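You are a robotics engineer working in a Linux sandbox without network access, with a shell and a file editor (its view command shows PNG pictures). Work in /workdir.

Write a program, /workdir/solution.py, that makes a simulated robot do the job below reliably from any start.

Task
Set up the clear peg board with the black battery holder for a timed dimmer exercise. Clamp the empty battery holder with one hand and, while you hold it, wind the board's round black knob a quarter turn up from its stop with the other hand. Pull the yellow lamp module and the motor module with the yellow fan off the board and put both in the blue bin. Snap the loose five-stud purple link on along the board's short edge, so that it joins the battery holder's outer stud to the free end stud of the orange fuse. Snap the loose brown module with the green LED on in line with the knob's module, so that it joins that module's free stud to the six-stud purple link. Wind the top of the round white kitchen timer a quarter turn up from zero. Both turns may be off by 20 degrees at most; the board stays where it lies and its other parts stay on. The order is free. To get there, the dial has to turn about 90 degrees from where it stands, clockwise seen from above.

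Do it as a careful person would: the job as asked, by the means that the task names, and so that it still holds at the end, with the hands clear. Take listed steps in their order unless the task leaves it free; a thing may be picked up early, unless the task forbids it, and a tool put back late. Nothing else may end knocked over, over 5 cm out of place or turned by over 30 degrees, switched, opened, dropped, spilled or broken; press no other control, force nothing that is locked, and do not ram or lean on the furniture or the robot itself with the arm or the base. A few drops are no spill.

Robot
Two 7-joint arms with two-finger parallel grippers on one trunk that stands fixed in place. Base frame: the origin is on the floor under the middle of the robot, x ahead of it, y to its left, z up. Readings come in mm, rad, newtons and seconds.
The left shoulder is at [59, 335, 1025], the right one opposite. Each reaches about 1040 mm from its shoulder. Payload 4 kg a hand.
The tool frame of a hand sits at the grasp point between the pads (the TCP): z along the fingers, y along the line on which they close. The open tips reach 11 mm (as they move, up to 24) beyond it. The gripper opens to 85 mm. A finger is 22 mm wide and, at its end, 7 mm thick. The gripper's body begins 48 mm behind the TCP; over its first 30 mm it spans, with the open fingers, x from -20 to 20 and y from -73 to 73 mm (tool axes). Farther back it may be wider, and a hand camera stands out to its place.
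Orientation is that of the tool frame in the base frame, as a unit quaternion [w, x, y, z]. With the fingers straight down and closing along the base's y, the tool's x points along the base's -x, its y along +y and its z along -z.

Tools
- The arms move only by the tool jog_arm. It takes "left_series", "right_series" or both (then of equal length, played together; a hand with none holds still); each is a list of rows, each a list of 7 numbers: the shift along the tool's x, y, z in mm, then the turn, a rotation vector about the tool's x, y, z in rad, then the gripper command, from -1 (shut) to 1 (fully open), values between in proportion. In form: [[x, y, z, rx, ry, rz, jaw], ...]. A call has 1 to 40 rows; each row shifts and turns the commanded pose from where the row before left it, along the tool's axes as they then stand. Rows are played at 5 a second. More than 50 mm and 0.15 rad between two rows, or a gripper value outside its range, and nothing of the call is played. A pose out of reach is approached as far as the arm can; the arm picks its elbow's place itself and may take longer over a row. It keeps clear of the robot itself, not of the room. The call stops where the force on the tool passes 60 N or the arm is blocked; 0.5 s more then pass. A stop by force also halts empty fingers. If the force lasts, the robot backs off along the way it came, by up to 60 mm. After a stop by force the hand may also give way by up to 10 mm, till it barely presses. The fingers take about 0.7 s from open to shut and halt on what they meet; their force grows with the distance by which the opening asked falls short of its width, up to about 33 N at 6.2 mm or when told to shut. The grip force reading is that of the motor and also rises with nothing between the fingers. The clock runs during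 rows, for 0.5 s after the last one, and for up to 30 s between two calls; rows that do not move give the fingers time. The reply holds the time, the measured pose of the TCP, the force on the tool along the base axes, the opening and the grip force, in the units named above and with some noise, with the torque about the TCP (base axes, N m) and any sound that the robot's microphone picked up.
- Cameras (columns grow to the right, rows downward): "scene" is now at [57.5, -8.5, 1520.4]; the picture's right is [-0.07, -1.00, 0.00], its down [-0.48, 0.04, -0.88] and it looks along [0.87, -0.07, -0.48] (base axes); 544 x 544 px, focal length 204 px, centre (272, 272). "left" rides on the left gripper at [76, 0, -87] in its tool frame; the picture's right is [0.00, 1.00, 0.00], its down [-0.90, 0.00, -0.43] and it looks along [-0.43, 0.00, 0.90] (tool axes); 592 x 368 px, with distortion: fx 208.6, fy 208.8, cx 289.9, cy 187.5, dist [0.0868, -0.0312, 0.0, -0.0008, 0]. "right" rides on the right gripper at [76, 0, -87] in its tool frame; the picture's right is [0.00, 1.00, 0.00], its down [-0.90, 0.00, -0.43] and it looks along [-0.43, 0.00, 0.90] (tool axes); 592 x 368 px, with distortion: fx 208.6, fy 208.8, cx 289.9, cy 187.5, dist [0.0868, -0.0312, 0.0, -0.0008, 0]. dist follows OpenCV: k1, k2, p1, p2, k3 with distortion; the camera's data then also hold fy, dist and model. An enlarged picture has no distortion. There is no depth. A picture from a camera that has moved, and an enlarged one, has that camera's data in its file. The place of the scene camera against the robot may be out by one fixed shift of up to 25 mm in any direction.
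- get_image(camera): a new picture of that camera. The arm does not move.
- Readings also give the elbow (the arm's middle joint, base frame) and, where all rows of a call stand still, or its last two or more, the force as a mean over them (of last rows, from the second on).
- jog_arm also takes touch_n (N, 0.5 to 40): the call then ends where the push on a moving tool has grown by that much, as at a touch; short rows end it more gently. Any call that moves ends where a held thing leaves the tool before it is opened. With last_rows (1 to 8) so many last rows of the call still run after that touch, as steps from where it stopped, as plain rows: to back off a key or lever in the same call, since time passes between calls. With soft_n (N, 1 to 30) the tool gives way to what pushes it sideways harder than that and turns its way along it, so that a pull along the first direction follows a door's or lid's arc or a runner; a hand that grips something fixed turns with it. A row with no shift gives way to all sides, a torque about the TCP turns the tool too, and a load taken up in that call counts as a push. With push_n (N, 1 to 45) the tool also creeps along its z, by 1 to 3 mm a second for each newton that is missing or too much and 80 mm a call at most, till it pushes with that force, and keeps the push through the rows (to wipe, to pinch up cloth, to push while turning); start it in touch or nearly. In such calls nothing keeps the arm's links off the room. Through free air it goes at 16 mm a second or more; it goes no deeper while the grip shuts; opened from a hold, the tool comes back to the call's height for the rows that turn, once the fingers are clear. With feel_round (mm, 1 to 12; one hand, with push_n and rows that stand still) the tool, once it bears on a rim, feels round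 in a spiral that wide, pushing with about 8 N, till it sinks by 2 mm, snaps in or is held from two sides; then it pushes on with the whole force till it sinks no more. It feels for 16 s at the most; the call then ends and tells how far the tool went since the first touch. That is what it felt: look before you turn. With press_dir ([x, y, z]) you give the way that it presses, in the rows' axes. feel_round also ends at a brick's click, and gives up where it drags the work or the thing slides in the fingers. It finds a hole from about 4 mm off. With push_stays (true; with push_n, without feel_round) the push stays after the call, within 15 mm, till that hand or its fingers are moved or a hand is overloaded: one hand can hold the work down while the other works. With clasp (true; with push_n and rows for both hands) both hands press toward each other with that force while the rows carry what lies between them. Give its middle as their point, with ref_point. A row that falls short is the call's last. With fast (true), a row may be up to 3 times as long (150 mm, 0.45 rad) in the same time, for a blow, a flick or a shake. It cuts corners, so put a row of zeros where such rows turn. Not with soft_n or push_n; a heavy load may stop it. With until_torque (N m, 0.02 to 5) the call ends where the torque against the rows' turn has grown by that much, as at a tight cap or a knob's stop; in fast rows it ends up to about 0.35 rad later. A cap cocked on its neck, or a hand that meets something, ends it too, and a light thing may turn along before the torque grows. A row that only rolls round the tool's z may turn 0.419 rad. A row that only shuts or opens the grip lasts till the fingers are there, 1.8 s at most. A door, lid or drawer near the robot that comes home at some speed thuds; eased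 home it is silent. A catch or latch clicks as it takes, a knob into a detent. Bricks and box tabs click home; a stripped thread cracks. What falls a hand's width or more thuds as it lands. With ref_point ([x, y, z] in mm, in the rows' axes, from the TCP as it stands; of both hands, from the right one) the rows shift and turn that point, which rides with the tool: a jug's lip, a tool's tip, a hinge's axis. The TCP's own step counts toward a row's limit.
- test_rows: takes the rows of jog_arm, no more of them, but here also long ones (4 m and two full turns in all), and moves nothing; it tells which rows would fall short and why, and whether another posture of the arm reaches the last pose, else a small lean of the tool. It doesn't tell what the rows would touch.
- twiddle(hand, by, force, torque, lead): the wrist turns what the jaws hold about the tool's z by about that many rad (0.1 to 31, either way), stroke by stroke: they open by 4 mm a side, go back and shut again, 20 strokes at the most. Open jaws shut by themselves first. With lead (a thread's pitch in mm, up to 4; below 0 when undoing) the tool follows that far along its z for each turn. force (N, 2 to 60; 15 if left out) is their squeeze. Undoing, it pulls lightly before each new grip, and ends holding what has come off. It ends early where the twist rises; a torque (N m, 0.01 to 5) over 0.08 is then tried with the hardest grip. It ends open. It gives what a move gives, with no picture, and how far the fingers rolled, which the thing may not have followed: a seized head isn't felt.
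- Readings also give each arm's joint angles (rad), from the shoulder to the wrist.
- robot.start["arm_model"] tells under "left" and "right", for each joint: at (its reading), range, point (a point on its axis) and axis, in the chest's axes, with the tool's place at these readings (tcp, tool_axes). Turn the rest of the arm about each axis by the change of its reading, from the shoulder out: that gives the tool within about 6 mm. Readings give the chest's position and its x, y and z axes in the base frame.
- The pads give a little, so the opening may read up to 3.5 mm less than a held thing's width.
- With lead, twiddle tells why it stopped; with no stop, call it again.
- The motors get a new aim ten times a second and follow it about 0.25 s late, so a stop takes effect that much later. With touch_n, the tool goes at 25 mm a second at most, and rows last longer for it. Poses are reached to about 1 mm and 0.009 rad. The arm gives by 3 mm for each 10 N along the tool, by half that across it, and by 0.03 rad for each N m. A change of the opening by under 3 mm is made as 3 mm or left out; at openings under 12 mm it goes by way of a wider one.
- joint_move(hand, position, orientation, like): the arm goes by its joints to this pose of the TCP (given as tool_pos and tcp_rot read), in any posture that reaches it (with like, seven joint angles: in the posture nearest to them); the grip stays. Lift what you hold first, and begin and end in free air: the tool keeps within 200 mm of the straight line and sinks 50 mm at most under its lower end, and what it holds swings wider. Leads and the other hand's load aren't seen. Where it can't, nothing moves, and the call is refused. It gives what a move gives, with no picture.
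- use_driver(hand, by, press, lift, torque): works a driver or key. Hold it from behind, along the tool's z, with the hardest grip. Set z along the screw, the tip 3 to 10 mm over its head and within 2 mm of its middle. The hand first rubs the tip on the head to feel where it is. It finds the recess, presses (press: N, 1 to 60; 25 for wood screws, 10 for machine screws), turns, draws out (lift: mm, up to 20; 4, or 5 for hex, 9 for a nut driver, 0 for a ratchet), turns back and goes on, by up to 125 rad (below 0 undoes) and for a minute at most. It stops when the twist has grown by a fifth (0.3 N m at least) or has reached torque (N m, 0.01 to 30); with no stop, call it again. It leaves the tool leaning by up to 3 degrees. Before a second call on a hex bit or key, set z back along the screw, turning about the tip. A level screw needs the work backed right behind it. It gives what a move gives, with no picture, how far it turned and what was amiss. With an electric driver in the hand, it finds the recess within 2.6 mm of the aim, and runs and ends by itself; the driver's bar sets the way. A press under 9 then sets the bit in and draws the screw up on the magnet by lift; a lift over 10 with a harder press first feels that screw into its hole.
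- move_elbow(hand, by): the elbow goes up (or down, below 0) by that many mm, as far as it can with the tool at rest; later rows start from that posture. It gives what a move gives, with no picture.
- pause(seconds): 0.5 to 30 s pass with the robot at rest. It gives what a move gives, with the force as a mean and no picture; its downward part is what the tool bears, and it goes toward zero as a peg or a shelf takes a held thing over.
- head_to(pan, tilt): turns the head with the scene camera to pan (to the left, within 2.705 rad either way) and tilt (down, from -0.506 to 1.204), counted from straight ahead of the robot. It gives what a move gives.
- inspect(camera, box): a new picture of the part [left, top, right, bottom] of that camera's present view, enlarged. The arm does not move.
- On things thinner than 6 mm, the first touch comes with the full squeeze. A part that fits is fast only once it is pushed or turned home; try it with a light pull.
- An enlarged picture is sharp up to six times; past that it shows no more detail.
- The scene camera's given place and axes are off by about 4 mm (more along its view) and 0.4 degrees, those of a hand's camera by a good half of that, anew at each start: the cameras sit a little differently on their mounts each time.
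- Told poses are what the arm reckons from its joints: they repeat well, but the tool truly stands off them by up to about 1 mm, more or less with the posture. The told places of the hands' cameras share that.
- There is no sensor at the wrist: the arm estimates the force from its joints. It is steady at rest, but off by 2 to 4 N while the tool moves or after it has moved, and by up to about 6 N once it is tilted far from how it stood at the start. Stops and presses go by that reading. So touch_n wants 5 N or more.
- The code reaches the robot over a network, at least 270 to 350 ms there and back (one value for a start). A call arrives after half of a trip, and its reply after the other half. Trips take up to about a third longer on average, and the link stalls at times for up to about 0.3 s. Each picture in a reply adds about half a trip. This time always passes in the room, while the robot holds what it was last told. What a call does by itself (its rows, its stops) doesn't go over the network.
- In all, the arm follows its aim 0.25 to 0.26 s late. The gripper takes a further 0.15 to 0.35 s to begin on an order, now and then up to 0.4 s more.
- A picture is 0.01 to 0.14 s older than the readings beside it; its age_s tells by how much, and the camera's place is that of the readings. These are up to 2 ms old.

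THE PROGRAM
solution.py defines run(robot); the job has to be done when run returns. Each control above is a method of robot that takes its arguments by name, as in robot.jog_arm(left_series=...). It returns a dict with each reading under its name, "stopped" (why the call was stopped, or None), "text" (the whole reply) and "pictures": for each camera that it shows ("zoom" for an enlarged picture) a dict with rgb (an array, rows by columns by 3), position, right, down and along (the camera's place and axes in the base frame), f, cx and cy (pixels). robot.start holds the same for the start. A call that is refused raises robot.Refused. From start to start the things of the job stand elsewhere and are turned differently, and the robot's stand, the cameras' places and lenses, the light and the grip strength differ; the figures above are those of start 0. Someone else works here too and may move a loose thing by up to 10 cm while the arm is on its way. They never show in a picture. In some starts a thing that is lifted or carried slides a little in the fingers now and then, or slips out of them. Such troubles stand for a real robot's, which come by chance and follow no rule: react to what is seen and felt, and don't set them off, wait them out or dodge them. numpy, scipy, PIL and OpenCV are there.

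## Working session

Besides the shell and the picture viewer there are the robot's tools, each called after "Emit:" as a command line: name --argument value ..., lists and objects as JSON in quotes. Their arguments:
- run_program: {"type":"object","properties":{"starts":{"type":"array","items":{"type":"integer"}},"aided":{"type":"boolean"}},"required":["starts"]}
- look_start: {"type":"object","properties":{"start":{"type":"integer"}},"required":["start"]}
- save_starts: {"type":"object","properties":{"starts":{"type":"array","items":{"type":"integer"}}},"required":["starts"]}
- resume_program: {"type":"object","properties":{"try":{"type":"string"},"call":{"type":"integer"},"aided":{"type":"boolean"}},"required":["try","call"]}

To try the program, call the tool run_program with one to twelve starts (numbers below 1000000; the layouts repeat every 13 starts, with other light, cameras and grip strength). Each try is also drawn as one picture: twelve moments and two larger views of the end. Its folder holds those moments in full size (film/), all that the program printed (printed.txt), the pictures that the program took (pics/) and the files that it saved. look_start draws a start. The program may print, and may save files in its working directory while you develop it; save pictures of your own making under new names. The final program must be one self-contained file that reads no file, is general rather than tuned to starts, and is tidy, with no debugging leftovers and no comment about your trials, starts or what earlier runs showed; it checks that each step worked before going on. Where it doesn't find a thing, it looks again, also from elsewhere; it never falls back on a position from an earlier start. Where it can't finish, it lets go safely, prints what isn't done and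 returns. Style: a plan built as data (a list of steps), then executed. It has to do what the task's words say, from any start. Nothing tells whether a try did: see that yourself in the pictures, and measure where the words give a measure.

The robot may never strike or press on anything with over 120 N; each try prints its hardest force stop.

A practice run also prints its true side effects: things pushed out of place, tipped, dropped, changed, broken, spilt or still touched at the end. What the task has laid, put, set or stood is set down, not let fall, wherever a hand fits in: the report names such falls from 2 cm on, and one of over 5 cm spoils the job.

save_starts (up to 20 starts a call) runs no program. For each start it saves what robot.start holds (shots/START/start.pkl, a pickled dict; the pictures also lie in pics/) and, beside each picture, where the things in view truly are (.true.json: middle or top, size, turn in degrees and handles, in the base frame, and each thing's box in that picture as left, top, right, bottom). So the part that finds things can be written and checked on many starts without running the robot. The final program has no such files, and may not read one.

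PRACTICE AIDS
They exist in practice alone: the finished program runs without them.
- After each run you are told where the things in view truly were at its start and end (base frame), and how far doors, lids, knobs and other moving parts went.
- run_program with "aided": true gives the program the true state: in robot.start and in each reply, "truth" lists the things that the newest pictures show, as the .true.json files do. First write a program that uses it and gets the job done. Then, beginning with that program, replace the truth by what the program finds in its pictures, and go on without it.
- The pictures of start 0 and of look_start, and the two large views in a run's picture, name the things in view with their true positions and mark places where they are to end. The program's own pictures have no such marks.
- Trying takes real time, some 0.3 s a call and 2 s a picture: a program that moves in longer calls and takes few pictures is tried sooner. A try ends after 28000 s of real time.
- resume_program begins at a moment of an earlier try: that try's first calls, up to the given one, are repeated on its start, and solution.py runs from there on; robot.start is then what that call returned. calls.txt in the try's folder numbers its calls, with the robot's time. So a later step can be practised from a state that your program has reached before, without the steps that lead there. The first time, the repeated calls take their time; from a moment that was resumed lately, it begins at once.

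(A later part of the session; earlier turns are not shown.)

Emit:
run_program --starts '[3003,3004,3005,3006,3007,3008,3009,3010,3011,3012,3013,3014]'

```text
start 3003: the program ran to its end; ended at 449 s after 209 calls; force stops 0; side effects: lamp module was let fall 3 cm into its place; picture: runs/064_start3003/film.png
truly, at the start (base frame, mm): battery holder middle [688.0, 168.0, 915.0], turned -90.0 degrees; dimmer knob middle [583.0, 28.0, 924.0], turned to 0.0 degrees (shut 0.0, open 270.0); lamp module middle [639.0, 84.0, 928.0], turned -90.0 degrees; spares bin middle [911.0, 25.0, 962.0], turned -141.0 degrees; fan motor middle [639.0, -28.0, 929.0], turned -90.0 degrees; practice board middle [639.0, 70.0, 904.0], turned -90.0 degrees; dial middle [775.0, -258.0, 948.0], turned to 0.0 degrees (shut 0.0, open 355.0); green led module middle [539.0, -150.0, 906.0], turned 0.0 degrees; medium link middle [555.0, 112.0, 917.0], turned -90.0 degrees; fuse module middle [555.0, 168.0, 910.0], turned -90.0 degrees; medium link middle [555.0, 0.0, 917.0], turned -90.0 degrees; lamp switch module middle [583.0, 84.0, 910.0], turned -90.0 degrees; push key module middle [583.0, -28.0, 911.0], turned -90.0 degrees; dimmer module middle [583.0, 28.0, 911.0], turned -90.0 degrees; battery middle [595.0, -278.0, 911.0], turned 0.0 degrees; fan middle [639.0, -28.0, 950.0], turned to -0.0 degrees (shut 0.0, open 360.0)
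truly, at the end (base frame, mm): battery holder middle [688.0, 167.0, 915.0], turned -90.0 degrees; dimmer knob middle [584.0, 27.0, 924.0], turned to 80.0 degrees (shut 0.0, open 270.0); lamp module middle [914.0, 70.0, 921.0], turned 79.0 degrees; spares bin middle [911.0, 25.0, 962.0], turned -141.0 degrees; practice board middle [640.0, 69.0, 904.0], turned -90.0 degrees; dial middle [777.0, -260.0, 948.0], turned to 90.9 degrees (shut 0.0, open 355.0); battery middle [589.0, -392.0, 911.0], turned -4.0 degrees; magnifying glass middle [548.0, 680.0, 909.0], turned -80.0 degrees; battery middle [605.0, -354.0, 911.0], turned 2.0 degrees; battery tray middle [597.0, -335.0, 910.0], turned 0.0 degrees; battery middle [604.0, -316.0, 911.0], turned 2.0 degrees; microfibre cloth middle [604.0, -616.0, 903.0], its own corners [[433.0, -452.0, 903.0], [442.0, -776.0, 904.0], [765.0, -773.0, 903.0], [756.0, -450.0, 905.0]], 100% lying open; battery middle [595.0, -278.0, 911.0], turned 0.0 degrees
truly, parts that move: dimmer knob turns from 0 (shut) to 270 (open) degrees: 0 at the start, 0 to 80 on the way, 80 at the end; dial turns from 0 (shut) to 355 (open) degrees: 0 at the start, 0 to 92 on the way, 90.9 at the end; fan turns from 0 (shut) to 360 (open) degrees: -0 at the start, -8.6 to 35.1 on the way, 34.9 at the end; lamp switch slides from 0 (shut) to 6 (open) mm: 0 at the start, 0 to 0 on the way, 0 at the end; back bay spring slides from 0 (shut) to 3 (open) mm: -0 at the start, -0 to -0 on the way, -0 at the end; fan key slides from 0 (shut) to 3 (open) mm: -0 at the start, -0 to -0 on the way, -0 at the end; front bay spring slides from 0 (shut) to 3 (open) mm: -0 at the start, -0 to -0 on the way, -0 at the end; left side bench drawer slides from 0 (shut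) to 415 (open) mm: 0 at the start, 0 to 0 on the way, 0 at the end
448 All steps are done.
sounds P@125 P@183 S@316 S@365

start 3004: the program ran to its end; ended at 475 s after 218 calls; force stops 0; side effects: none; picture: runs/064_start3004/film.png
truly, at the start (base frame, mm): battery holder middle [669.0, 200.0, 915.0], turned -90.0 degrees; dimmer knob middle [564.0, 60.0, 924.0], turned to 0.0 degrees (shut 0.0, open 270.0); lamp module middle [620.0, 116.0, 928.0], turned -90.0 degrees; spares bin middle [907.0, 59.0, 962.0], turned -150.0 degrees; fan motor middle [620.0, 4.0, 929.0], turned -90.0 degrees; practice board middle [620.0, 102.0, 904.0], turned -90.0 degrees; dial middle [748.0, -242.0, 948.0], turned to 0.0 degrees (shut 0.0, open 355.0); green led module middle [520.0, -118.0, 906.0], turned 0.0 degrees; medium link middle [536.0, 144.0, 917.0], turned -90.0 degrees; fuse module middle [536.0, 200.0, 910.0], turned -90.0 degrees; lamp switch module middle [564.0, 116.0, 910.0], turned -90.0 degrees; medium link middle [536.0, 32.0, 917.0], turned -90.0 degrees; battery middle [576.0, -246.0, 911.0], turned 0.0 degrees; dimmer module middle [564.0, 60.0, 911.0], turned -90.0 degrees; push key module middle [564.0, 4.0, 911.0], turned -90.0 degrees; battery middle [585.0, -284.0, 911.0], turned 2.0 degrees
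truly, at the end (base frame, mm): battery holder middle [671.0, 199.0, 915.0], turned -90.0 degrees; dimmer knob middle [566.0, 59.0, 924.0], turned to 90.8 degrees (shut 0.0, open 270.0); lamp module middle [905.0, 122.0, 921.0], turned 75.0 degrees; spares bin middle [907.0, 59.0, 962.0], turned -150.0 degrees; fan motor middle [898.0, 96.0, 921.0], turned -174.0 degrees; practice board middle [622.0, 101.0, 904.0], turned -90.0 degrees; dial middle [750.0, -242.0, 948.0], turned to 91.1 degrees (shut 0.0, open 355.0); magnifying glass middle [498.0, 580.0, 909.0], turned -80.0 degrees; battery middle [570.0, -360.0, 911.0], turned -4.0 degrees; battery middle [586.0, -322.0, 911.0], turned 2.0 degrees; battery tray middle [578.0, -303.0, 910.0], turned 0.0 degrees; battery middle [585.0, -284.0, 911.0], turned 2.0 degrees; battery middle [576.0, -246.0, 911.0], turned 0.0 degrees; microfibre cloth middle [554.0, -716.0, 903.0], its own corners [[383.0, -552.0, 903.0], [392.0, -876.0, 904.0], [715.0, -873.0, 903.0], [706.0, -550.0, 905.0]], 100% lying open
truly, parts that move: dimmer knob turns from 0 (shut) to 270 (open) degrees: 0 at the start, 0 to 90.8 on the way, 90.8 at the end; dial turns from 0 (shut) to 355 (open) degrees: 0 at the start, 0 to 92.3 on the way, 91.1 at the end; fan turns from 0 (shut) to 360 (open) degrees: -0 at the start, -22.6 to -0 on the way, -22.6 at the end; lamp switch slides from 0 (shut) to 6 (open) mm: 0 at the start, 0 to 0 on the way, 0 at the end; fan key slides from 0 (shut) to 3 (open) mm: -0 at the start, -0 to -0 on the way, -0 at the end; front bay spring slides from 0 (shut) to 3 (open) mm: -0 at the start, -0 to -0 on the way, -0 at the end; back bay spring slides from 0 (shut) to 3 (open) mm: -0 at the start, -0 to -0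 on the way, -0 at the end; left side bench drawer slides from 0 (shut) to 415 (open) mm: 0 at the start, 0 to 0 on the way, 0 at the end
475 All steps are done.
sounds P@126 P@191 S@341 S@390

start 3005: the program ran to its end; ended at 585 s after 278 calls; force stops 0; side effects: none; picture: runs/064_start3005/film.png
truly, at the start (base frame, mm): battery holder middle [636.0, -31.0, 915.0], turned -168.0 degrees; dimmer knob middle [477.0, 41.0, 924.0], turned to 0.0 degrees (shut 0.0, open 270.0); lamp module middle [544.0, -2.0, 928.0], turned -168.0 degrees; spares bin middle [864.0, -118.0, 962.0], turned 72.0 degrees; fan motor middle [434.0, -26.0, 929.0], turned -168.0 degrees; practice board middle [530.0, -5.0, 904.0], turned -168.0 degrees; dial middle [573.0, -218.0, 948.0], turned to 0.0 degrees (shut 0.0, open 355.0); fan middle [434.0, -26.0, 950.0], turned to -0.0 degrees (shut 0.0, open 360.0); green led module middle [478.0, -200.0, 906.0], turned 0.0 degrees; medium link middle [444.0, 62.0, 917.0], turned -168.0 degrees; fan key middle [422.0, 29.0, 920.0], slid to -0.0 (shut 0.0, open 3.0); push key module middle [422.0, 29.0, 911.0], turned -168.0 degrees; dimmer module middle [477.0, 41.0, 911.0], turned -168.0 degrees; six-stud link middle [509.0, -38.0, 910.0], turned -168.0 degrees; kitchen timer middle [573.0, -218.0, 917.0], turned 151.0 degrees; medium link middle [553.0, 86.0, 917.0], turned -168.0 degrees
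truly, at the end (base frame, mm): battery holder middle [637.0, -31.0, 915.0], turned -168.0 degrees; dimmer knob middle [478.0, 42.0, 924.0], turned to 91.6 degrees (shut 0.0, open 270.0); lamp module middle [868.0, -101.0, 920.0], turned 119.0 degrees; spares bin middle [864.0, -118.0, 962.0], turned 72.0 degrees; fan motor middle [917.0, -110.0, 921.0], turned 110.0 degrees; practice board middle [531.0, -4.0, 904.0], turned -168.0 degrees; dial middle [573.0, -217.0, 948.0], turned to 93.7 degrees (shut 0.0, open 355.0); battery middle [528.0, -442.0, 911.0], turned -4.0 degrees; magnifying glass middle [498.0, 630.0, 909.0], turned -80.0 degrees; battery middle [544.0, -404.0, 911.0], turned 2.0 degrees; battery tray middle [536.0, -385.0, 910.0], turned 0.0 degrees; battery middle [543.0, -366.0, 911.0], turned 2.0 degrees; battery middle [534.0, -328.0, 911.0], turned 0.0 degrees; microfibre cloth middle [554.0, -666.0, 903.0], its own corners [[383.0, -502.0, 903.0], [392.0, -826.0, 904.0], [715.0, -823.0, 903.0], [706.0, -500.0, 905.0]], 100% lying open
truly, parts that move: dimmer knob turns from 0 (shut) to 270 (open) degrees: 0 at the start, 0 to 91.6 on the way, 91.6 at the end; dial turns from 0 (shut) to 355 (open) degrees: 0 at the start, 0 to 94.7 on the way, 93.7 at the end; fan turns from 0 (shut) to 360 (open) degrees: -0 at the start, -7.3 to 1.4 on the way, -7.3 at the end; fan key slides from 0 (shut) to 3 (open) mm: -0 at the start, -0 to -0 on the way, -0 at the end; lamp switch slides from 0 (shut) to 6 (open) mm: 0 at the start, 0 to 0 on the way, 0 at the end; front bay spring slides from 0 (shut) to 3 (open) mm: -0 at the start, -0 to -0 on the way, -0 at the end; back bay spring slides from 0 (shut) to 3 (open) mm: -0 at the start, -0 to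 -0 on the way, -0 at the end; left side bench drawer slides from 0 (shut) to 415 (open) mm: 0 at the start, 0 to 0 on the way, 0 at the end
266 the knob stands at 33 degrees
585 All steps are done.
sounds P@122 P@179 P@250 S@328 S@444 S@510

start 3006: the program ran to its end; ended at 510 s after 237 calls; force stops 0; side effects: none; picture: runs/064_start3006/film.png
truly, at the start (base frame, mm): battery holder middle [430.0, -23.0, 915.0], turned 102.0 degrees; dimmer knob middle [503.0, 136.0, 924.0], turned to 0.0 degrees (shut 0.0, open 270.0); lamp module middle [460.0, 69.0, 928.0], turned 102.0 degrees; spares bin middle [860.0, -49.0, 962.0], turned -66.0 degrees; fan motor middle [436.0, 179.0, 929.0], turned 102.0 degrees; practice board middle [457.0, 83.0, 904.0], turned 102.0 degrees; dial middle [685.0, -288.0, 948.0], turned to 0.0 degrees (shut 0.0, open 355.0); fan middle [436.0, 179.0, 950.0], turned to -0.0 degrees (shut 0.0, open 360.0); six-stud link middle [424.0, 105.0, 910.0], turned 102.0 degrees; fan key middle [491.0, 191.0, 920.0], slid to -0.0 (shut 0.0, open 3.0); push key module middle [491.0, 191.0, 911.0], turned 102.0 degrees; dimmer module middle [503.0, 136.0, 911.0], turned 102.0 degrees; green led module middle [504.0, -200.0, 906.0], turned 0.0 degrees; medium link middle [524.0, 169.0, 917.0], turned 102.0 degrees; lamp switch module middle [515.0, 81.0, 910.0], turned 102.0 degrees; fuse module middle [560.0, 5.0, 910.0], turned 102.0 degrees
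truly, at the end (base frame, mm): battery holder middle [433.0, -24.0, 915.0], turned 102.0 degrees; dimmer knob middle [506.0, 134.0, 924.0], turned to 92.8 degrees (shut 0.0, open 270.0); lamp module middle [847.0, -101.0, 920.0], turned 80.0 degrees; spares bin middle [860.0, -49.0, 962.0], turned -66.0 degrees; fan motor middle [818.0, -50.0, 918.0], turned 100.0 degrees; practice board middle [460.0, 82.0, 904.0], turned 102.0 degrees; dial middle [688.0, -288.0, 948.0], turned to 87.4 degrees (shut 0.0, open 355.0); magnifying glass middle [448.0, 630.0, 909.0], turned -80.0 degrees; battery middle [554.0, -442.0, 911.0], turned -4.0 degrees; battery middle [570.0, -404.0, 911.0], turned 2.0 degrees; battery tray middle [562.0, -385.0, 910.0], turned 0.0 degrees; battery middle [569.0, -366.0, 911.0], turned 2.0 degrees; microfibre cloth middle [504.0, -666.0, 903.0], its own corners [[333.0, -502.0, 903.0], [342.0, -826.0, 904.0], [665.0, -823.0, 903.0], [656.0, -500.0, 905.0]], 100% lying open; battery middle [560.0, -328.0, 911.0], turned 0.0 degrees; fan key middle [494.0, 189.0, 920.0], slid to -0.0 (shut 0.0, open 3.0); push key module middle [494.0, 189.0, 911.0], turned 102.0 degrees
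truly, parts that move: dimmer knob turns from 0 (shut) to 270 (open) degrees: 0 at the start, 0 to 92.8 on the way, 92.8 at the end; dial turns from 0 (shut) to 355 (open) degrees: 0 at the start, 0 to 88.5 on the way, 87.4 at the end; fan turns from 0 (shut) to 360 (open) degrees: -0 at the start, -88.6 to -0 on the way, -88.6 at the end; fan key slides from 0 (shut) to 3 (open) mm: -0 at the start, -0 to -0 on the way, -0 at the end; lamp switch slides from 0 (shut) to 6 (open) mm: 0 at the start, 0 to 0 on the way, 0 at the end; front bay spring slides from 0 (shut) to 3 (open) mm: -0 at the start, -0 to -0 on the way, -0 at the end; back bay spring slides from 0 (shut) to 3 (open) mm: -0 at the start, -0 to -0 on the way, -0 at the end; left side bench drawer slides from 0 (shut) to 415 (open) mm: 0 at the start, 0 to 0 on the way, 0 at the end
510 All steps are done.
sounds P@130 P@188 P@280 S@317 S@372 S@429

start 3007: the program ran to its end; ended at 480 s after 222 calls; force stops 0; side effects: none; picture: runs/064_start3007/film.png
truly, at the start (base frame, mm): battery holder middle [429.0, 131.0, 915.0], turned -44.0 degrees; dimmer knob middle [459.0, -42.0, 924.0], turned to 0.0 degrees (shut 0.0, open 270.0); lamp module middle [457.0, 38.0, 928.0], turned -43.0 degrees; spares bin middle [870.0, -93.0, 962.0], turned -160.0 degrees; fan motor middle [538.0, -39.0, 929.0], turned -43.0 degrees; practice board middle [467.0, 28.0, 904.0], turned -43.0 degrees; dial middle [747.0, -395.0, 948.0], turned to 0.0 degrees (shut 0.0, open 355.0); fuse module middle [338.0, 35.0, 910.0], turned -43.0 degrees; medium link middle [379.0, -4.0, 917.0], turned -43.0 degrees; lamp switch module middle [418.0, -3.0, 910.0], turned -43.0 degrees; six-stud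 link middle [507.0, 29.0, 910.0], turned -43.0 degrees; fan middle [538.0, -39.0, 950.0], turned to -0.0 degrees (shut 0.0, open 360.0); dimmer module middle [459.0, -42.0, 911.0], turned -43.0 degrees; medium link middle [460.0, -81.0, 917.0], turned -43.0 degrees; fan key middle [500.0, -80.0, 920.0], slid to -0.0 (shut 0.0, open 3.0); push key module middle [500.0, -80.0, 911.0], turned -43.0 degrees
truly, at the end (base frame, mm): battery holder middle [430.0, 130.0, 915.0], turned -43.0 degrees; dimmer knob middle [459.0, -42.0, 924.0], turned to 87.7 degrees (shut 0.0, open 270.0); lamp module middle [839.0, -25.0, 913.0], turned 56.0 degrees; spares bin middle [870.0, -93.0, 962.0], turned -160.0 degrees; fan motor middle [904.0, -73.0, 921.0], turned 42.0 degrees; practice board middle [467.0, 28.0, 904.0], turned -43.0 degrees; dial middle [747.0, -394.0, 948.0], turned to 91.8 degrees (shut 0.0, open 355.0); magnifying glass middle [448.0, 580.0, 909.0], turned -80.0 degrees; battery middle [581.0, -492.0, 911.0], turned -4.0 degrees; battery tray middle [589.0, -435.0, 910.0], turned 0.0 degrees; battery middle [597.0, -454.0, 911.0], turned 2.0 degrees; battery middle [596.0, -416.0, 911.0], turned 2.0 degrees; battery middle [587.0, -378.0, 911.0], turned 0.0 degrees; microfibre cloth middle [504.0, -716.0, 903.0], its own corners [[333.0, -552.0, 903.0], [342.0, -876.0, 904.0], [665.0, -873.0, 903.0], [656.0, -550.0, 905.0]], 100% lying open
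truly, parts that move: dimmer knob turns from 0 (shut) to 270 (open) degrees: 0 at the start, 0 to 87.7 on the way, 87.7 at the end; dial turns from 0 (shut) to 355 (open) degrees: 0 at the start, 0 to 93.2 on the way, 91.8 at the end; fan turns from 0 (shut) to 360 (open) degrees: -0 at the start, -0 to 122.2 on the way, 122.2 at the end; fan key slides from 0 (shut) to 3 (open) mm: -0 at the start, -0 to -0 on the way, -0 at the end; lamp switch slides from 0 (shut) to 6 (open) mm: 0 at the start, 0 to 0 on the way, 0 at the end; front bay spring slides from 0 (shut) to 3 (open) mm: -0 at the start, -0 to -0 on the way, -0 at the end; back bay spring slides from 0 (shut) to 3 (open) mm: -0 at the start, -0 to -0 on the way, -0 at the end; left side bench drawer slides from 0 (shut) to 415 (open) mm: 0 at the start, 0 to 0 on the way, 0 at the end
480 All steps are done.
sounds P@133 P@199 S@333 S@390

start 3008: the program ran to its end; ended at 507 s after 221 calls; force stops 0; side effects: none; picture: runs/064_start3008/film.png
truly, at the start (base frame, mm): battery holder middle [404.0, 57.0, 915.0], turned 78.0 degrees; dimmer knob middle [536.0, 172.0, 924.0], turned to 0.0 degrees (shut 0.0, open 270.0); lamp module middle [469.0, 129.0, 928.0], turned 78.0 degrees; spares bin middle [817.0, 171.0, 962.0], turned 70.0 degrees; fan motor middle [493.0, 239.0, 929.0], turned 78.0 degrees; practice board middle [472.0, 143.0, 904.0], turned 78.0 degrees; dial middle [856.0, -119.0, 948.0], turned to 0.0 degrees (shut 0.0, open 355.0); fan middle [493.0, 239.0, 950.0], turned to -0.0 degrees (shut 0.0, open 360.0); six-stud link middle [451.0, 176.0, 910.0], turned 78.0 degrees; green led module middle [513.0, -200.0, 906.0], turned 0.0 degrees;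 fuse module middle [533.0, 29.0, 910.0], turned 78.0 degrees; medium link middle [545.0, 84.0, 917.0], turned 78.0 degrees; fan key middle [547.0, 227.0, 920.0], slid to -0.0 (shut 0.0, open 3.0); dimmer module middle [536.0, 172.0, 911.0], turned 78.0 degrees; push key module middle [547.0, 227.0, 911.0], turned 78.0 degrees; lamp switch module middle [524.0, 117.0, 910.0], turned 78.0 degrees
truly, at the end (base frame, mm): battery holder middle [405.0, 58.0, 915.0], turned 78.0 degrees; dimmer knob middle [536.0, 173.0, 924.0], turned to 93.5 degrees (shut 0.0, open 270.0); lamp module middle [804.0, 185.0, 922.0], turned 120.0 degrees; spares bin middle [817.0, 171.0, 962.0], turned 70.0 degrees; fan motor middle [493.0, 240.0, 930.0], turned 78.0 degrees; practice board middle [473.0, 144.0, 904.0], turned 78.0 degrees; dial middle [855.0, -119.0, 948.0], turned to 91.3 degrees (shut 0.0, open 355.0); magnifying glass middle [448.0, 630.0, 909.0], turned -80.0 degrees; fan middle [493.0, 240.0, 952.0], turned to 3.7 degrees (shut 0.0, open 360.0); battery middle [563.0, -442.0, 911.0], turned -4.0 degrees; battery middle [579.0, -404.0, 911.0], turned 2.0 degrees; battery tray middle [571.0, -385.0, 910.0], turned 0.0 degrees; microfibre cloth middle [504.0, -666.0, 903.0], its own corners [[333.0, -502.0, 903.0], [342.0, -826.0, 904.0], [665.0, -823.0, 903.0], [656.0, -500.0, 905.0]], 100% lying open; battery middle [578.0, -366.0, 911.0], turned 2.0 degrees; battery middle [569.0, -328.0, 911.0], turned 0.0 degrees; six-stud link middle [451.0, 177.0, 910.0], turned 78.0 degrees
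truly, parts that move: dimmer knob turns from 0 (shut) to 270 (open) degrees: 0 at the start, 0 to 93.5 on the way, 93.5 at the end; dial turns from 0 (shut) to 355 (open) degrees: 0 at the start, 0 to 92.9 on the way, 91.3 at the end; fan turns from 0 (shut) to 360 (open) degrees: -0 at the start, -0.8 to 3.7 on the way, 3.7 at the end; fan key slides from 0 (shut) to 3 (open) mm: -0 at the start, -0 to -0 on the way, -0 at the end; lamp switch slides from 0 (shut) to 6 (open) mm: 0 at the start, 0 to 0 on the way, -0 at the end; front bay spring slides from 0 (shut) to 3 (open) mm: -0 at the start, -0 to -0 on the way, -0 at the end; back bay spring slides from 0 (shut) to 3 (open) mm: -0 at the start, -0 to -0 on the way, -0 at the end; left side bench drawer slides from 0 (shut) to 415 (open) mm: 0 at the start, 0 to 0 on the way, 0 at the end
203 the left arm fell short
205 the left arm fell short
208 the left arm fell short
210 the left arm fell short
213 the left arm fell short
215 the left arm fell short
507 Not done: put the fan module in the blue bin
sounds P@130 P@190 S@367 S@419

start 3009: the program ran to its end; ended at 696 s after 313 calls; force stops 0; side effects: none; picture: runs/064_start3009/film.png
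truly, at the start (base frame, mm): battery holder middle [706.0, 118.0, 915.0], turned -90.0 degrees; dimmer knob middle [601.0, -22.0, 924.0], turned to 0.0 degrees (shut 0.0, open 270.0); lamp module middle [657.0, 34.0, 928.0], turned -90.0 degrees; spares bin middle [894.0, -32.0, 962.0], turned -169.0 degrees; fan motor middle [657.0, -78.0, 929.0], turned -90.0 degrees; practice board middle [657.0, 20.0, 904.0], turned -90.0 degrees; dial middle [851.0, -308.0, 948.0], turned to 0.0 degrees (shut 0.0, open 355.0); fuse module middle [573.0, 118.0, 910.0], turned -90.0 degrees; green led module middle [557.0, -200.0, 906.0], turned 0.0 degrees; medium link middle [573.0, 62.0, 917.0], turned -90.0 degrees; medium link middle [573.0, -50.0, 917.0], turned -90.0 degrees; lamp switch module middle [601.0, 34.0, 910.0], turned -90.0 degrees; push key module middle [601.0, -78.0, 911.0], turned -90.0 degrees; fan middle [657.0, -78.0, 950.0], turned to -0.0 degrees (shut 0.0, open 360.0); dimmer module middle [601.0, -22.0, 911.0], turned -90.0 degrees; battery middle [613.0, -328.0, 911.0], turned 0.0 degrees
truly, at the end (base frame, mm): battery holder middle [706.0, 114.0, 915.0], turned -90.0 degrees; dimmer knob middle [602.0, -26.0, 924.0], turned to 95.5 degrees (shut 0.0, open 270.0); lamp module middle [933.0, 12.0, 920.0], turned 31.0 degrees; spares bin middle [894.0, -32.0, 962.0], turned -169.0 degrees; practice board middle [658.0, 16.0, 904.0], turned -90.0 degrees; dial middle [851.0, -306.0, 948.0], turned to 91.9 degrees (shut 0.0, open 355.0); magnifying glass middle [498.0, 630.0, 909.0], turned -80.0 degrees; battery middle [607.0, -442.0, 911.0], turned -4.0 degrees; microfibre cloth middle [554.0, -666.0, 903.0], its own corners [[383.0,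 -502.0, 903.0], [392.0, -826.0, 904.0], [715.0, -823.0, 903.0], [706.0, -500.0, 905.0]], 100% lying open; battery middle [623.0, -404.0, 911.0], turned 2.0 degrees; battery tray middle [615.0, -385.0, 910.0], turned 0.0 degrees; battery middle [622.0, -366.0, 911.0], turned 2.0 degrees; battery middle [613.0, -328.0, 911.0], turned 0.0 degrees
truly, parts that move: dimmer knob turns from 0 (shut) to 270 (open) degrees: 0 at the start, 0 to 95.5 on the way, 95.5 at the end; dial turns from 0 (shut) to 355 (open) degrees: 0 at the start, 0 to 93.3 on the way, 91.9 at the end; fan turns from 0 (shut) to 360 (open) degrees: -0 at the start, -9.5 to -0 on the way, -9.5 at the end; lamp switch slides from 0 (shut) to 6 (open) mm: 0 at the start, 0 to 0 on the way, 0 at the end; fan key slides from 0 (shut) to 3 (open) mm: -0 at the start, -0 to -0 on the way, -0 at the end; front bay spring slides from 0 (shut) to 3 (open) mm: -0 at the start, -0 to -0 on the way, -0 at the end; back bay spring slides from 0 (shut) to 3 (open) mm: -0 at the start, -0 to -0 on the way, -0 at the end; left side bench drawer slides from 0 (shut) to 415 (open) mm: 0 at the start, 0 to 0 on the way, 0 at the end
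424 the LED module did not snap
534 the LED module slipped out of the fingers
696 All steps are done.
sounds P@140 P@211 S@364 S@615

start 3010: the program ran to its end; ended at 632 s after 291 calls; force stops 0; side effects: none; picture: runs/064_start3010/film.png
truly, at the start (base frame, mm): battery holder middle [555.0, 1.0, 915.0], turned 177.0 degrees; dimmer knob middle [419.0, 112.0, 924.0], turned to 0.0 degrees (shut 0.0, open 270.0); lamp module middle [473.0, 53.0, 928.0], turned 178.0 degrees; spares bin middle [781.0, -115.0, 962.0], turned 176.0 degrees; fan motor middle [361.0, 58.0, 929.0], turned 178.0 degrees; practice board middle [459.0, 54.0, 904.0], turned 178.0 degrees; dial middle [599.0, -367.0, 948.0], turned to 0.0 degrees (shut 0.0, open 355.0); fan middle [361.0, 58.0, 950.0], turned to -0.0 degrees (shut 0.0, open 360.0); fan key middle [364.0, 114.0, 920.0], slid to -0.0 (shut 0.0, open 3.0); medium link middle [393.0, 141.0, 917.0], turned 178.0 degrees; push key module middle [364.0, 114.0, 911.0], turned 178.0 degrees; green led module middle [402.0, -150.0, 906.0], turned 0.0 degrees; dimmer module middle [419.0, 112.0, 911.0], turned 178.0 degrees; lamp switch module middle [475.0, 109.0, 910.0], turned 178.0 degrees; medium link middle [505.0, 136.0, 917.0], turned 178.0 degrees; six-stud link middle [430.0, 27.0, 910.0], turned 178.0 degrees
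truly, at the end (base frame, mm): battery holder middle [555.0, 2.0, 915.0], turned 178.0 degrees; dimmer knob middle [419.0, 112.0, 924.0], turned to 91.1 degrees (shut 0.0, open 270.0); lamp module middle [835.0, -90.0, 920.0], turned 173.0 degrees; spares bin middle [781.0, -115.0, 962.0], turned 176.0 degrees; fan motor middle [780.0, -113.0, 921.0], turned -60.0 degrees; practice board middle [459.0, 54.0, 904.0], turned 178.0 degrees; dial middle [600.0, -367.0, 948.0], turned to 90.3 degrees (shut 0.0, open 355.0); battery middle [452.0, -392.0, 911.0], turned -4.0 degrees; battery middle [468.0, -354.0, 911.0], turned 2.0 degrees; battery tray middle [460.0, -335.0, 910.0], turned 0.0 degrees; battery middle [467.0, -316.0, 911.0], turned 2.0 degrees; magnifying glass middle [448.0, 680.0, 909.0], turned -80.0 degrees; battery middle [458.0, -278.0, 911.0], turned 0.0 degrees; microfibre cloth middle [504.0, -616.0, 903.0], its own corners [[333.0, -452.0, 903.0], [342.0, -776.0, 904.0], [665.0, -773.0, 903.0], [656.0, -450.0, 905.0]], 100% lying open; kitchen timer middle [600.0, -367.0, 917.0], turned -71.0 degrees; medium link middle [392.0, 141.0, 917.0], turned 178.0 degrees
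truly, parts that move: dimmer knob turns from 0 (shut) to 270 (open) degrees: 0 at the start, 0 to 91.2 on the way, 91.1 at the end; dial turns from 0 (shut) to 355 (open) degrees: 0 at the start, 0 to 91.4 on the way, 90.3 at the end; fan turns from 0 (shut) to 360 (open) degrees: -0 at the start, -0.5 to -0 on the way, -0.5 at the end; fan key slides from 0 (shut) to 3 (open) mm: -0 at the start, -0 to -0 on the way, -0 at the end; lamp switch slides from 0 (shut) to 6 (open) mm: 0 at the start, 0 to 0 on the way, 0 at the end; back bay spring slides from 0 (shut) to 3 (open) mm: -0 at the start, -0 to -0 on the way, -0 at the end; front bay spring slides from 0 (shut) to 3 (open) mm: -0 at the start, -0 to -0 on the way, -0 at the end; left side bench drawer slides from 0 (shut) to 415 (open) mm: 0 at the start, 0 to 0 on the way, 0 at the end
129 the lamp module slipped out of the fingers
179 the right hand met something on its way in
632 All steps are done.
sounds P@125 P@285 P@358 S@439 S@490 S@535

start 3011: the program ran to its end; ended at 920 s after 463 calls; force stops 0; side effects: lamp was dropped, not set down; lamp module was let fall 15 cm into its place; picture: runs/064_start3011/film.png
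truly, at the start (base frame, mm): battery holder middle [573.0, 273.0, 915.0], turned -93.0 degrees; dimmer knob middle [462.0, 138.0, 924.0], turned to 0.0 degrees (shut 0.0, open 270.0); lamp module middle [521.0, 191.0, 928.0], turned -93.0 degrees; spares bin middle [911.0, 1.0, 962.0], turned -67.0 degrees; fan motor middle [515.0, 79.0, 929.0], turned -93.0 degrees; practice board middle [520.0, 177.0, 904.0], turned -93.0 degrees; dial middle [644.0, -70.0, 948.0], turned to 0.0 degrees (shut 0.0, open 355.0); medium link middle [438.0, 223.0, 917.0], turned -93.0 degrees; medium link middle [433.0, 111.0, 917.0], turned -93.0 degrees; lamp switch module middle [465.0, 194.0, 910.0], turned -93.0 degrees; dimmer module middle [462.0, 138.0, 911.0], turned -93.0 degrees; fuse module middle [441.0, 279.0, 910.0], turned -93.0 degrees; fan key middle [459.0, 82.0, 920.0], slid to -0.0 (shut 0.0, open 3.0); fan middle [515.0, 79.0, 950.0], turned to -0.0 degrees (shut 0.0, open 360.0); push key module middle [459.0, 82.0, 911.0], turned -93.0 degrees; green led module middle [520.0, -92.0, 906.0], turned 0.0 degrees
truly, at the end (base frame, mm): battery holder middle [572.0, 270.0, 915.0], turned -92.0 degrees; dimmer knob middle [461.0, 135.0, 924.0], turned to 90.2 degrees (shut 0.0, open 270.0); lamp module middle [951.0, -19.0, 913.0], turned -100.0 degrees; spares bin middle [911.0, 1.0, 962.0], turned -67.0 degrees; fan motor middle [884.0, -27.0, 939.0], turned 70.0 degrees; practice board middle [519.0, 174.0, 904.0], turned -92.0 degrees; dial middle [643.0, -72.0, 948.0], turned to 90.6 degrees (shut 0.0, open 355.0); fuse module middle [439.0, 276.0, 910.0], turned -92.0 degrees; magnifying glass middle [498.0, 630.0, 909.0], turned -80.0 degrees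; five-stud link middle [496.0, 302.0, 917.0], turned 87.0 degrees; medium link middle [437.0, 220.0, 917.0], turned -92.0 degrees; battery middle [570.0, -334.0, 911.0], turned -4.0 degrees; lamp switch module middle [464.0, 191.0, 910.0], turned -92.0 degrees; microfibre cloth middle [554.0, -666.0, 903.0], its own corners [[383.0, -502.0, 903.0], [392.0, -826.0, 904.0], [715.0, -823.0, 903.0], [706.0, -500.0, 905.0]], 100% lying open; battery middle [586.0, -296.0, 911.0], turned 2.0 degrees; battery tray middle [578.0, -277.0, 910.0], turned 0.0 degrees
truly, parts that move: dimmer knob turns from 0 (shut) to 270 (open) degrees: 0 at the start, 0 to 90.2 on the way, 90.2 at the end; dial turns from 0 (shut) to 355 (open) degrees: 0 at the start, 0 to 92 on the way, 90.6 at the end; fan key slides from 0 (shut) to 3 (open) mm: -0 at the start, -0 to -0 on the way, -0 at the end; fan turns from 0 (shut) to 360 (open) degrees: -0 at the start, -0.1 to 7.9 on the way, 7.9 at the end; lamp switch slides from 0 (shut) to 6 (open) mm: 0 at the start, 0 to 0 on the way, 0 at the end; back bay spring slides from 0 (shut) to 3 (open) mm: -0 at the start, -0 to -0 on the way, -0 at the end; front bay spring slides from 0 (shut) to 3 (open) mm: -0 at the start, -0 to -0 on the way, -0 at the end; left side bench drawer slides from 0 (shut) to 415 (open) mm: 0 at the start, 0 to 0 on the way, 0 at the end
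154 the lamp module slipped out of the fingers
262 the fingers did not close on the lamp module
348 the fingers did not close on the lamp module
436 the fingers did not close on the lamp module
526 the fingers did not close on the lamp module
617 the fingers did not close on the lamp module
920 Not done: put the lamp module in the blue bin
sounds P@138 thud@150 P@656 S@791 S@839

start 3012: the program ran to its end; ended at 491 s after 226 calls; force stops 0; side effects: none; picture: runs/064_start3012/film.png
truly, at the start (base frame, mm): battery holder middle [580.0, 251.0, 915.0], turned -90.0 degrees; dimmer knob middle [476.0, 111.0, 924.0], turned to 0.0 degrees (shut 0.0, open 270.0); lamp module middle [532.0, 167.0, 928.0], turned -90.0 degrees; spares bin middle [829.0, -56.0, 962.0], turned 31.0 degrees; fan motor middle [533.0, 55.0, 929.0], turned -90.0 degrees; practice board middle [532.0, 153.0, 904.0], turned -90.0 degrees; dial middle [613.0, -91.0, 948.0], turned to 0.0 degrees (shut 0.0, open 355.0); medium link middle [448.0, 195.0, 917.0], turned -90.0 degrees; fuse module middle [447.0, 251.0, 910.0], turned -90.0 degrees; green led module middle [520.0, -100.0, 906.0], turned 0.0 degrees; lamp switch module middle [476.0, 167.0, 910.0], turned -90.0 degrees; fan middle [533.0, 55.0, 950.0], turned to -0.0 degrees (shut 0.0, open 360.0); medium link middle [448.0, 83.0, 917.0], turned -90.0 degrees; fan key middle [477.0, 55.0, 920.0], slid to -0.0 (shut 0.0, open 3.0); dimmer module middle [476.0, 111.0, 911.0], turned -90.0 degrees; push key module middle [477.0, 55.0, 911.0], turned -90.0 degrees
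truly, at the end (base frame, mm): battery holder middle [582.0, 250.0, 915.0], turned -90.0 degrees; dimmer knob middle [478.0, 110.0, 924.0], turned to 97.5 degrees (shut 0.0, open 270.0); lamp module middle [859.0, -37.0, 920.0], turned 67.0 degrees; spares bin middle [829.0, -56.0, 962.0], turned 31.0 degrees; fan motor middle [877.0, -96.0, 921.0], turned 76.0 degrees; practice board middle [534.0, 152.0, 904.0], turned -90.0 degrees; dial middle [614.0, -92.0, 948.0], turned to 91.8 degrees (shut 0.0, open 355.0); magnifying glass middle [498.0, 630.0, 909.0], turned -80.0 degrees; fuse module middle [449.0, 250.0, 910.0], turned -90.0 degrees; five-stud link middle [505.0, 278.0, 917.0], turned 90.0 degrees; battery middle [570.0, -342.0, 911.0], turned -4.0 degrees; medium link middle [449.0, 194.0, 917.0], turned -90.0 degrees; microfibre cloth middle [554.0, -666.0, 903.0], its own corners [[383.0, -502.0, 903.0], [392.0, -826.0, 904.0], [715.0, -823.0, 903.0], [706.0, -500.0, 905.0]], 100% lying open; battery middle [586.0, -304.0, 911.0], turned 2.0 degrees; battery tray middle [578.0, -285.0, 910.0], turned 0.0 degrees; battery middle [585.0, -266.0, 911.0], turned 2.0 degrees
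truly, parts that move: dimmer knob turns from 0 (shut) to 270 (open) degrees: 0 at the start, 0 to 97.6 on the way, 97.5 at the end; dial turns from 0 (shut) to 355 (open) degrees: 0 at the start, 0 to 93 on the way, 91.8 at the end; fan turns from 0 (shut) to 360 (open) degrees: -0 at the start, -12.6 to 0.6 on the way, -12.6 at the end; fan key slides from 0 (shut) to 3 (open) mm: -0 at the start, -0 to -0 on the way, -0 at the end; lamp switch slides from 0 (shut) to 6 (open) mm: 0 at the start, 0 to 0 on the way, 0 at the end; back bay spring slides from 0 (shut) to 3 (open) mm: -0 at the start, -0 to -0 on the way, -0 at the end; front bay spring slides from 0 (shut) to 3 (open) mm: -0 at the start, -0 to -0 on the way, -0 at the end; left side bench drawer slides from 0 (shut) to 415 (open) mm: 0 at the start, 0 to 0 on the way, 0 at the end
491 All steps are done.
sounds P@127 P@191 S@351 S@406

start 3013: the program ran to its end; ended at 519 s after 246 calls; force stops 0; side effects: none; picture: runs/064_start3013/film.png
truly, at the start (base frame, mm): battery holder middle [564.0, 70.0, 915.0], turned 159.0 degrees; dimmer knob middle [471.0, 218.0, 924.0], turned to 0.0 degrees (shut 0.0, open 270.0); lamp module middle [503.0, 146.0, 928.0], turned 159.0 degrees; spares bin middle [797.0, 186.0, 962.0], turned -4.0 degrees; fan motor middle [399.0, 187.0, 929.0], turned 159.0 degrees; practice board middle [490.0, 151.0, 904.0], turned 159.0 degrees; dial middle [815.0, 4.0, 948.0], turned to 0.0 degrees (shut 0.0, open 355.0); fan middle [399.0, 187.0, 950.0], turned to -0.0 degrees (shut 0.0, open 360.0); fan key middle [419.0, 239.0, 920.0], slid to -0.0 (shut 0.0, open 3.0); medium link middle [455.0, 255.0, 917.0], turned 159.0 degrees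; push key module middle [419.0, 239.0, 911.0], turned 159.0 degrees; dimmer module middle [471.0, 218.0, 911.0], turned 159.0 degrees; six-stud link middle [454.0, 135.0, 910.0], turned 159.0 degrees; green led module middle [470.0, -57.0, 906.0], turned 0.0 degrees; lamp switch module middle [523.0, 198.0, 910.0], turned 159.0 degrees; medium link middle [560.0, 214.0, 917.0], turned 159.0 degrees
truly, at the end (base frame, mm): battery holder middle [565.0, 70.0, 915.0], turned 158.0 degrees; dimmer knob middle [473.0, 219.0, 924.0], turned to 92.5 degrees (shut 0.0, open 270.0); lamp module middle [816.0, 195.0, 920.0], turned -90.0 degrees; spares bin middle [797.0, 186.0, 962.0], turned -4.0 degrees; fan motor middle [820.0, 140.0, 921.0], turned -103.0 degrees; practice board middle [491.0, 151.0, 904.0], turned 158.0 degrees; dial middle [815.0, 4.0, 948.0], turned to 91.2 degrees (shut 0.0, open 355.0); magnifying glass middle [448.0, 630.0, 909.0], turned -80.0 degrees; fan key middle [421.0, 240.0, 920.0], slid to -0.0 (shut 0.0, open 3.0); medium link middle [457.0, 255.0, 917.0], turned 158.0 degrees; push key module middle [421.0, 240.0, 911.0], turned 158.0 degrees; battery middle [520.0, -299.0, 911.0], turned -4.0 degrees; microfibre cloth middle [504.0, -666.0, 903.0], its own corners [[333.0, -502.0, 903.0], [342.0, -826.0, 904.0], [665.0, -823.0, 903.0], [656.0, -500.0, 905.0]], 100% lying open; dimmer module middle [473.0, 219.0, 911.0], turned 158.0 degrees; battery middle [536.0, -261.0, 911.0], turned 2.0 degrees; battery tray middle [528.0, -242.0, 910.0], turned 0.0 degrees
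truly, parts that move: dimmer knob turns from 0 (shut) to 270 (open) degrees: 0 at the start, 0 to 92.5 on the way, 92.5 at the end; dial turns from 0 (shut) to 355 (open) degrees: 0 at the start, 0 to 92.5 on the way, 91.2 at the end; fan turns from 0 (shut) to 360 (open) degrees: -0 at the start, -0 to -0 on the way, 0 at the end; fan key slides from 0 (shut) to 3 (open) mm: -0 at the start, -0 to -0 on the way, -0 at the end; lamp switch slides from 0 (shut) to 6 (open) mm: 0 at the start, 0 to 0 on the way, 0 at the end; front bay spring slides from 0 (shut) to 3 (open) mm: -0 at the start, -0 to -0 on the way, -0 at the end; back bay spring slides from 0 (shut) to 3 (open) mm: -0 at the start, -0 to -0 on the way, -0 at the end; left side bench drawer slides from 0 (shut) to 415 (open) mm: 0 at the start, 0 to 0 on the way, 0 at the end
519 All steps are done.
sounds P@127 P@180 P@250 P@251 S@282 S@330 S@376 S@440

start 3014: the program ran to its end; ended at 567 s after 260 calls; force stops 0; side effects: none; picture: runs/064_start3014/film.png
truly, at the start (base frame, mm): battery holder middle [590.0, 168.0, 915.0], turned -90.0 degrees; dimmer knob middle [485.0, 28.0, 924.0], turned to 0.0 degrees (shut 0.0, open 270.0); lamp module middle [541.0, 84.0, 928.0], turned -90.0 degrees; spares bin middle [766.0, 292.0, 962.0], turned 6.0 degrees; fan motor middle [541.0, -28.0, 929.0], turned -90.0 degrees; practice board middle [541.0, 70.0, 904.0], turned -90.0 degrees; dial middle [764.0, -139.0, 948.0], turned to 0.0 degrees (shut 0.0, open 355.0); fan middle [541.0, -28.0, 950.0], turned to -0.0 degrees (shut 0.0, open 360.0); medium link middle [457.0, 0.0, 917.0], turned -90.0 degrees; fan key middle [485.0, -28.0, 920.0], slid to -0.0 (shut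 0.0, open 3.0); green led module middle [441.0, -150.0, 906.0], turned 0.0 degrees; push key module middle [485.0, -28.0, 911.0], turned -90.0 degrees; fuse module middle [457.0, 168.0, 910.0], turned -90.0 degrees; medium link middle [457.0, 112.0, 917.0], turned -90.0 degrees; dimmer module middle [485.0, 28.0, 911.0], turned -90.0 degrees; lamp switch module middle [485.0, 84.0, 910.0], turned -90.0 degrees
truly, at the end (base frame, mm): battery holder middle [591.0, 168.0, 915.0], turned -90.0 degrees; dimmer knob middle [486.0, 28.0, 924.0], turned to 88.1 degrees (shut 0.0, open 270.0); lamp module middle [784.0, 315.0, 920.0], turned -66.0 degrees; spares bin middle [766.0, 292.0, 962.0], turned 6.0 degrees; fan motor middle [773.0, 250.0, 921.0], turned 69.0 degrees; practice board middle [542.0, 70.0, 904.0], turned -90.0 degrees; dial middle [765.0, -137.0, 948.0], turned to 89.7 degrees (shut 0.0, open 355.0); battery middle [491.0, -392.0, 911.0], turned -4.0 degrees; battery middle [507.0, -354.0, 911.0], turned 2.0 degrees; magnifying glass middle [448.0, 680.0, 909.0], turned -80.0 degrees; battery tray middle [499.0, -335.0, 910.0], turned 0.0 degrees; battery middle [506.0, -316.0, 911.0], turned 2.0 degrees; microfibre cloth middle [504.0, -616.0, 903.0], its own corners [[333.0, -452.0, 903.0], [342.0, -776.0, 904.0], [665.0, -773.0, 903.0], [656.0, -450.0, 905.0]], 100% lying open; battery middle [497.0, -278.0, 911.0], turned 0.0 degrees; fuse module middle [458.0, 167.0, 910.0], turned -90.0 degrees; five-stud link middle [514.0, 196.0, 917.0], turned 90.0 degrees
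truly, parts that move: dimmer knob turns from 0 (shut) to 270 (open) degrees: 0 at the start, 0 to 88.1 on the way, 88.1 at the end; dial turns from 0 (shut) to 355 (open) degrees: 0 at the start, 0 to 91.1 on the way, 89.7 at the end; fan turns from 0 (shut) to 360 (open) degrees: -0 at the start, -0.2 to 1.6 on the way, 1.6 at the end; fan key slides from 0 (shut) to 3 (open) mm: -0 at the start, -0 to -0 on the way, -0 at the end; lamp switch slides from 0 (shut) to 6 (open) mm: 0 at the start, 0 to 0 on the way, 0 at the end; front bay spring slides from 0 (shut) to 3 (open) mm: -0 at the start, -0 to -0 on the way, -0 at the end; left side bench drawer slides from 0 (shut) to 415 (open) mm: 0 at the start, 0 to 0 on the way, 0 at the end; back bay spring slides from 0 (shut) to 3 (open) mm: -0 at the start, -0 to -0 on the way, -0 at the end
270 the knob stands at 74 degrees
566 All steps are done.
sounds P@127 P@181 P@252 S@331 S@434 S@482
```

```bash
cd /workdir/runs; grep -n "" 064_start3008/log.txt | sed -n '/put the fan/,/clamp the/p' | cut -c1-220 | head -50
```

```text
57: 72 157.5 == put the fan module in the blue bin 
58: 73 165.4   jog l n=17  p=[ 701.4  196.7 1104.2] F=[-2.  -0.1 -0.5] w=31.2 g=0 q7=0.03 sw=0.00  
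59: 74 165.4 MEASURE l blue bin ok [817.  170.5 899.2  69.5] truth None
60: 74 165.4 WAY_INTO_BIN ('left', 13.8, array([880.9, 169.3, 982. ]))
61: 74 165.4 WAY_INTO_BIN ('right', 46.6, array([ 819.2,  197.4, 1000.3]))
62: 74 165.4 WAY_INTO_BIN ('right', 76.3, array([ 802. ,  181.7, 1004.3]))
63: 75 178.9   jog l n=30  p=[ 453.1  249.1 1032.8] F=[-2.4 -0.8  1.4] w=31.2 g=0 q7=3.06 sw=0.10  
64: 76 178.9 MEASURE l peg board ok [472.4 143.  899.2  77.1] truth None
65: 77 181.9   jog l n=4  p=[ 429.9  252.4 1002.7] F=[1.4 0.6 1.2] w=31.2 g=0 q7=3.01 sw=0.12  
66: 78 183.2   jog l n=2  p=[437.3 251.8 982.9] F=[-1.  -0.2  0. ] w=31.2 g=0 q7=3.08 sw=0.08  
67: 79 186.4   jog l n=11 {'touch_n': 8.0} p=[457.2 247.2 937.5] F=[-0.2 -0.7  2.5] w=31.2 g=0 q7=2.64 sw=0.22  
68: 80 188.2   jog l n=2  p=[457.2 247.1 937.9] F=[ 0.  -1.   3.4] w=22.4 g=43 q7=2.64 sw=0.22  
69: 81 190.3   jog l n=6  p=[457.8 247.4 962.1] F=[-1.3 -0.5 -0.5] w=22.4 g=43 q7=2.67 sw=0.26  ['heard: pop']
70: 82 191.9   jog l n=3  p=[437.2 251.9 984. ] F=[-0.1 -0.4  0.3] w=22.4 g=43 q7=2.67 sw=0.30  
71: 82 191.9 WAY_INTO_BIN ('left', 13.8, array([878.7, 169.8, 982.5]))
72: 83 195.0   jog l n=5  p=[572.4 209.5 982.8] F=[-2.3 -1.   0.6] w=22.4 g=43 q7=2.47 sw=0.52  
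73: 84 202.8   jog l n=30  p=[ 748.8  156.1 1112.1] F=[-0.3  1.4  0. ] w=22.4 g=43 q7=-0.39 sw=1.33  ['left hand out of reach, approached as far as the arm can: row 30 (row 30: joint 1 at its end (1 is at the shoulder); 
74: 84 202.8 PRINT put the fan module in the blue bin: the left arm fell short
75: 84 202.8 WAY_INTO_BIN ('left', 13.8, array([878.7, 169.8, 982.5]))
76: 85 205.3   jog l n=8  p=[ 749.9  156.8 1113.2] F=[0.9 1.6 0.4] w=22.4 g=43 q7=-0.41 sw=1.33  ['left hand out of reach, approached as far as the arm can: row 2 (row 2: joint 1 at its end (1 is at the shoulder); short 
77: 85 205.3 PRINT put the fan module in the blue bin: the left arm fell short
78: 85 205.3 WAY_INTO_BIN ('left', 13.8, array([878.7, 169.8, 982.5]))
79: 86 207.6   jog l n=8  p=[ 750.8  157.9 1112.7] F=[-0.4  0.6 -0.5] w=22.4 g=43 q7=-0.44 sw=1.33  ['left hand out of reach, approached as far as the arm can: row 2 (row 2: joint 1 at its end (1 is at the shoulder); sho
80: 86 207.6 PRINT put the fan module in the blue bin: the left arm fell short
81: 86 207.6 WAY_INTO_BIN ('left', 13.8, array([878.7, 169.8, 982.5]))
82: 87 210.1   jog l n=8  p=[ 752.6  158.3 1113.1] F=[-1.1 -1.1 -0.1] w=22.4 g=43 q7=-0.45 sw=1.33  ['left hand out of reach, approached as far as the arm can: row 2 (row 2: joint 1 at its end (1 is at the shoulder); sho
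83: 87 210.1 PRINT put the fan module in the blue bin: the left arm fell short
84: 87 210.1 WAY_INTO_BIN ('left', 13.8, array([878.7, 169.8, 982.5]))
85: 88 212.7   jog l n=8  p=[ 753.4  159.  1113.4] F=[-0.4  0.1  1.3] w=22.4 g=43 q7=-0.48 sw=1.33  ['left hand out of reach, approached as far as the arm can: row 2 (row 2: joint 1 at its end (1 is at the shoulder); sho
86: 88 212.7 PRINT put the fan module in the blue bin: the left arm fell short
87: 88 212.7 WAY_INTO_BIN ('left', 13.8, array([878.7, 169.8, 982.5]))
88: 89 215.1   jog l n=7  p=[ 754.4  159.3 1113.4] F=[0.4 0.3 1.3] w=22.4 g=43 q7=-0.48 sw=1.33  ['left hand out of reach, approached as far as the arm can: row 2 (row 2: joint 1 at its end (1 is at the shoulder); short 
89: 89 215.1 PRINT put the fan module in the blue bin: the left arm fell short
90: 89 215.1 == take the hands clear 
91: 90 222.4   jog l n=30  p=[428.  250.9 999.9] F=[-0.1  0.1  1.9] w=22.4 g=43 q7=1.79 sw=1.55  
92: 91 225.9   jog l n=13 {'touch_n': 5.0} p=[457.2 247.9 946.9] F=[-1.1 -0.7  1.4] w=22.4 g=43 q7=1.78 sw=1.55  
93: 92 227.6   jog l n=4 {'touch_n': 5.0} p=[457.3 247.8 942.3] F=[-1.9 -2.   1. ] w=22.4 g=43 q7=1.77 sw=1.54 4 (left hand): the force on the tool changed by as much as w 
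94: 93 229.2   jog l n=2  p=[457.3 247.9 942.7] F=[-1.2 -0.8  1.3] w=31.2 g=0 q7=1.78 sw=1.55  
95: 94 231.3   jog l n=6  p=[ 428.3  251.4 1000.2] F=[-1.3 -1.5 -0.4] w=31.2 g=0 q7=1.80 sw=1.54  
96: 95 238.3   jog l n=30  p=[ 312.4  447.5 1170.2] F=[-1.9 -0.4  0.1] w=31.2 g=0 q7=0.11 sw=0.90  
97: 96 240.0   jog l n=4  p=[ 299.   469.1 1180.7] F=[-0.4 -0.8  0.4] w=31.2 g=0 q7=-0.07 sw=0.78  
98: 97 245.3   joi l n=0  p=[ 299.8  469.7 1180. ] F=[-0.3 -1.7  1.7] w=31.2 g=0 q7=0.52 sw=0.03  
99: 97 245.3 == clamp the holder and wind the knob 
231:221 507.3 PRINT Not done: put the fan module in the blue bin
```

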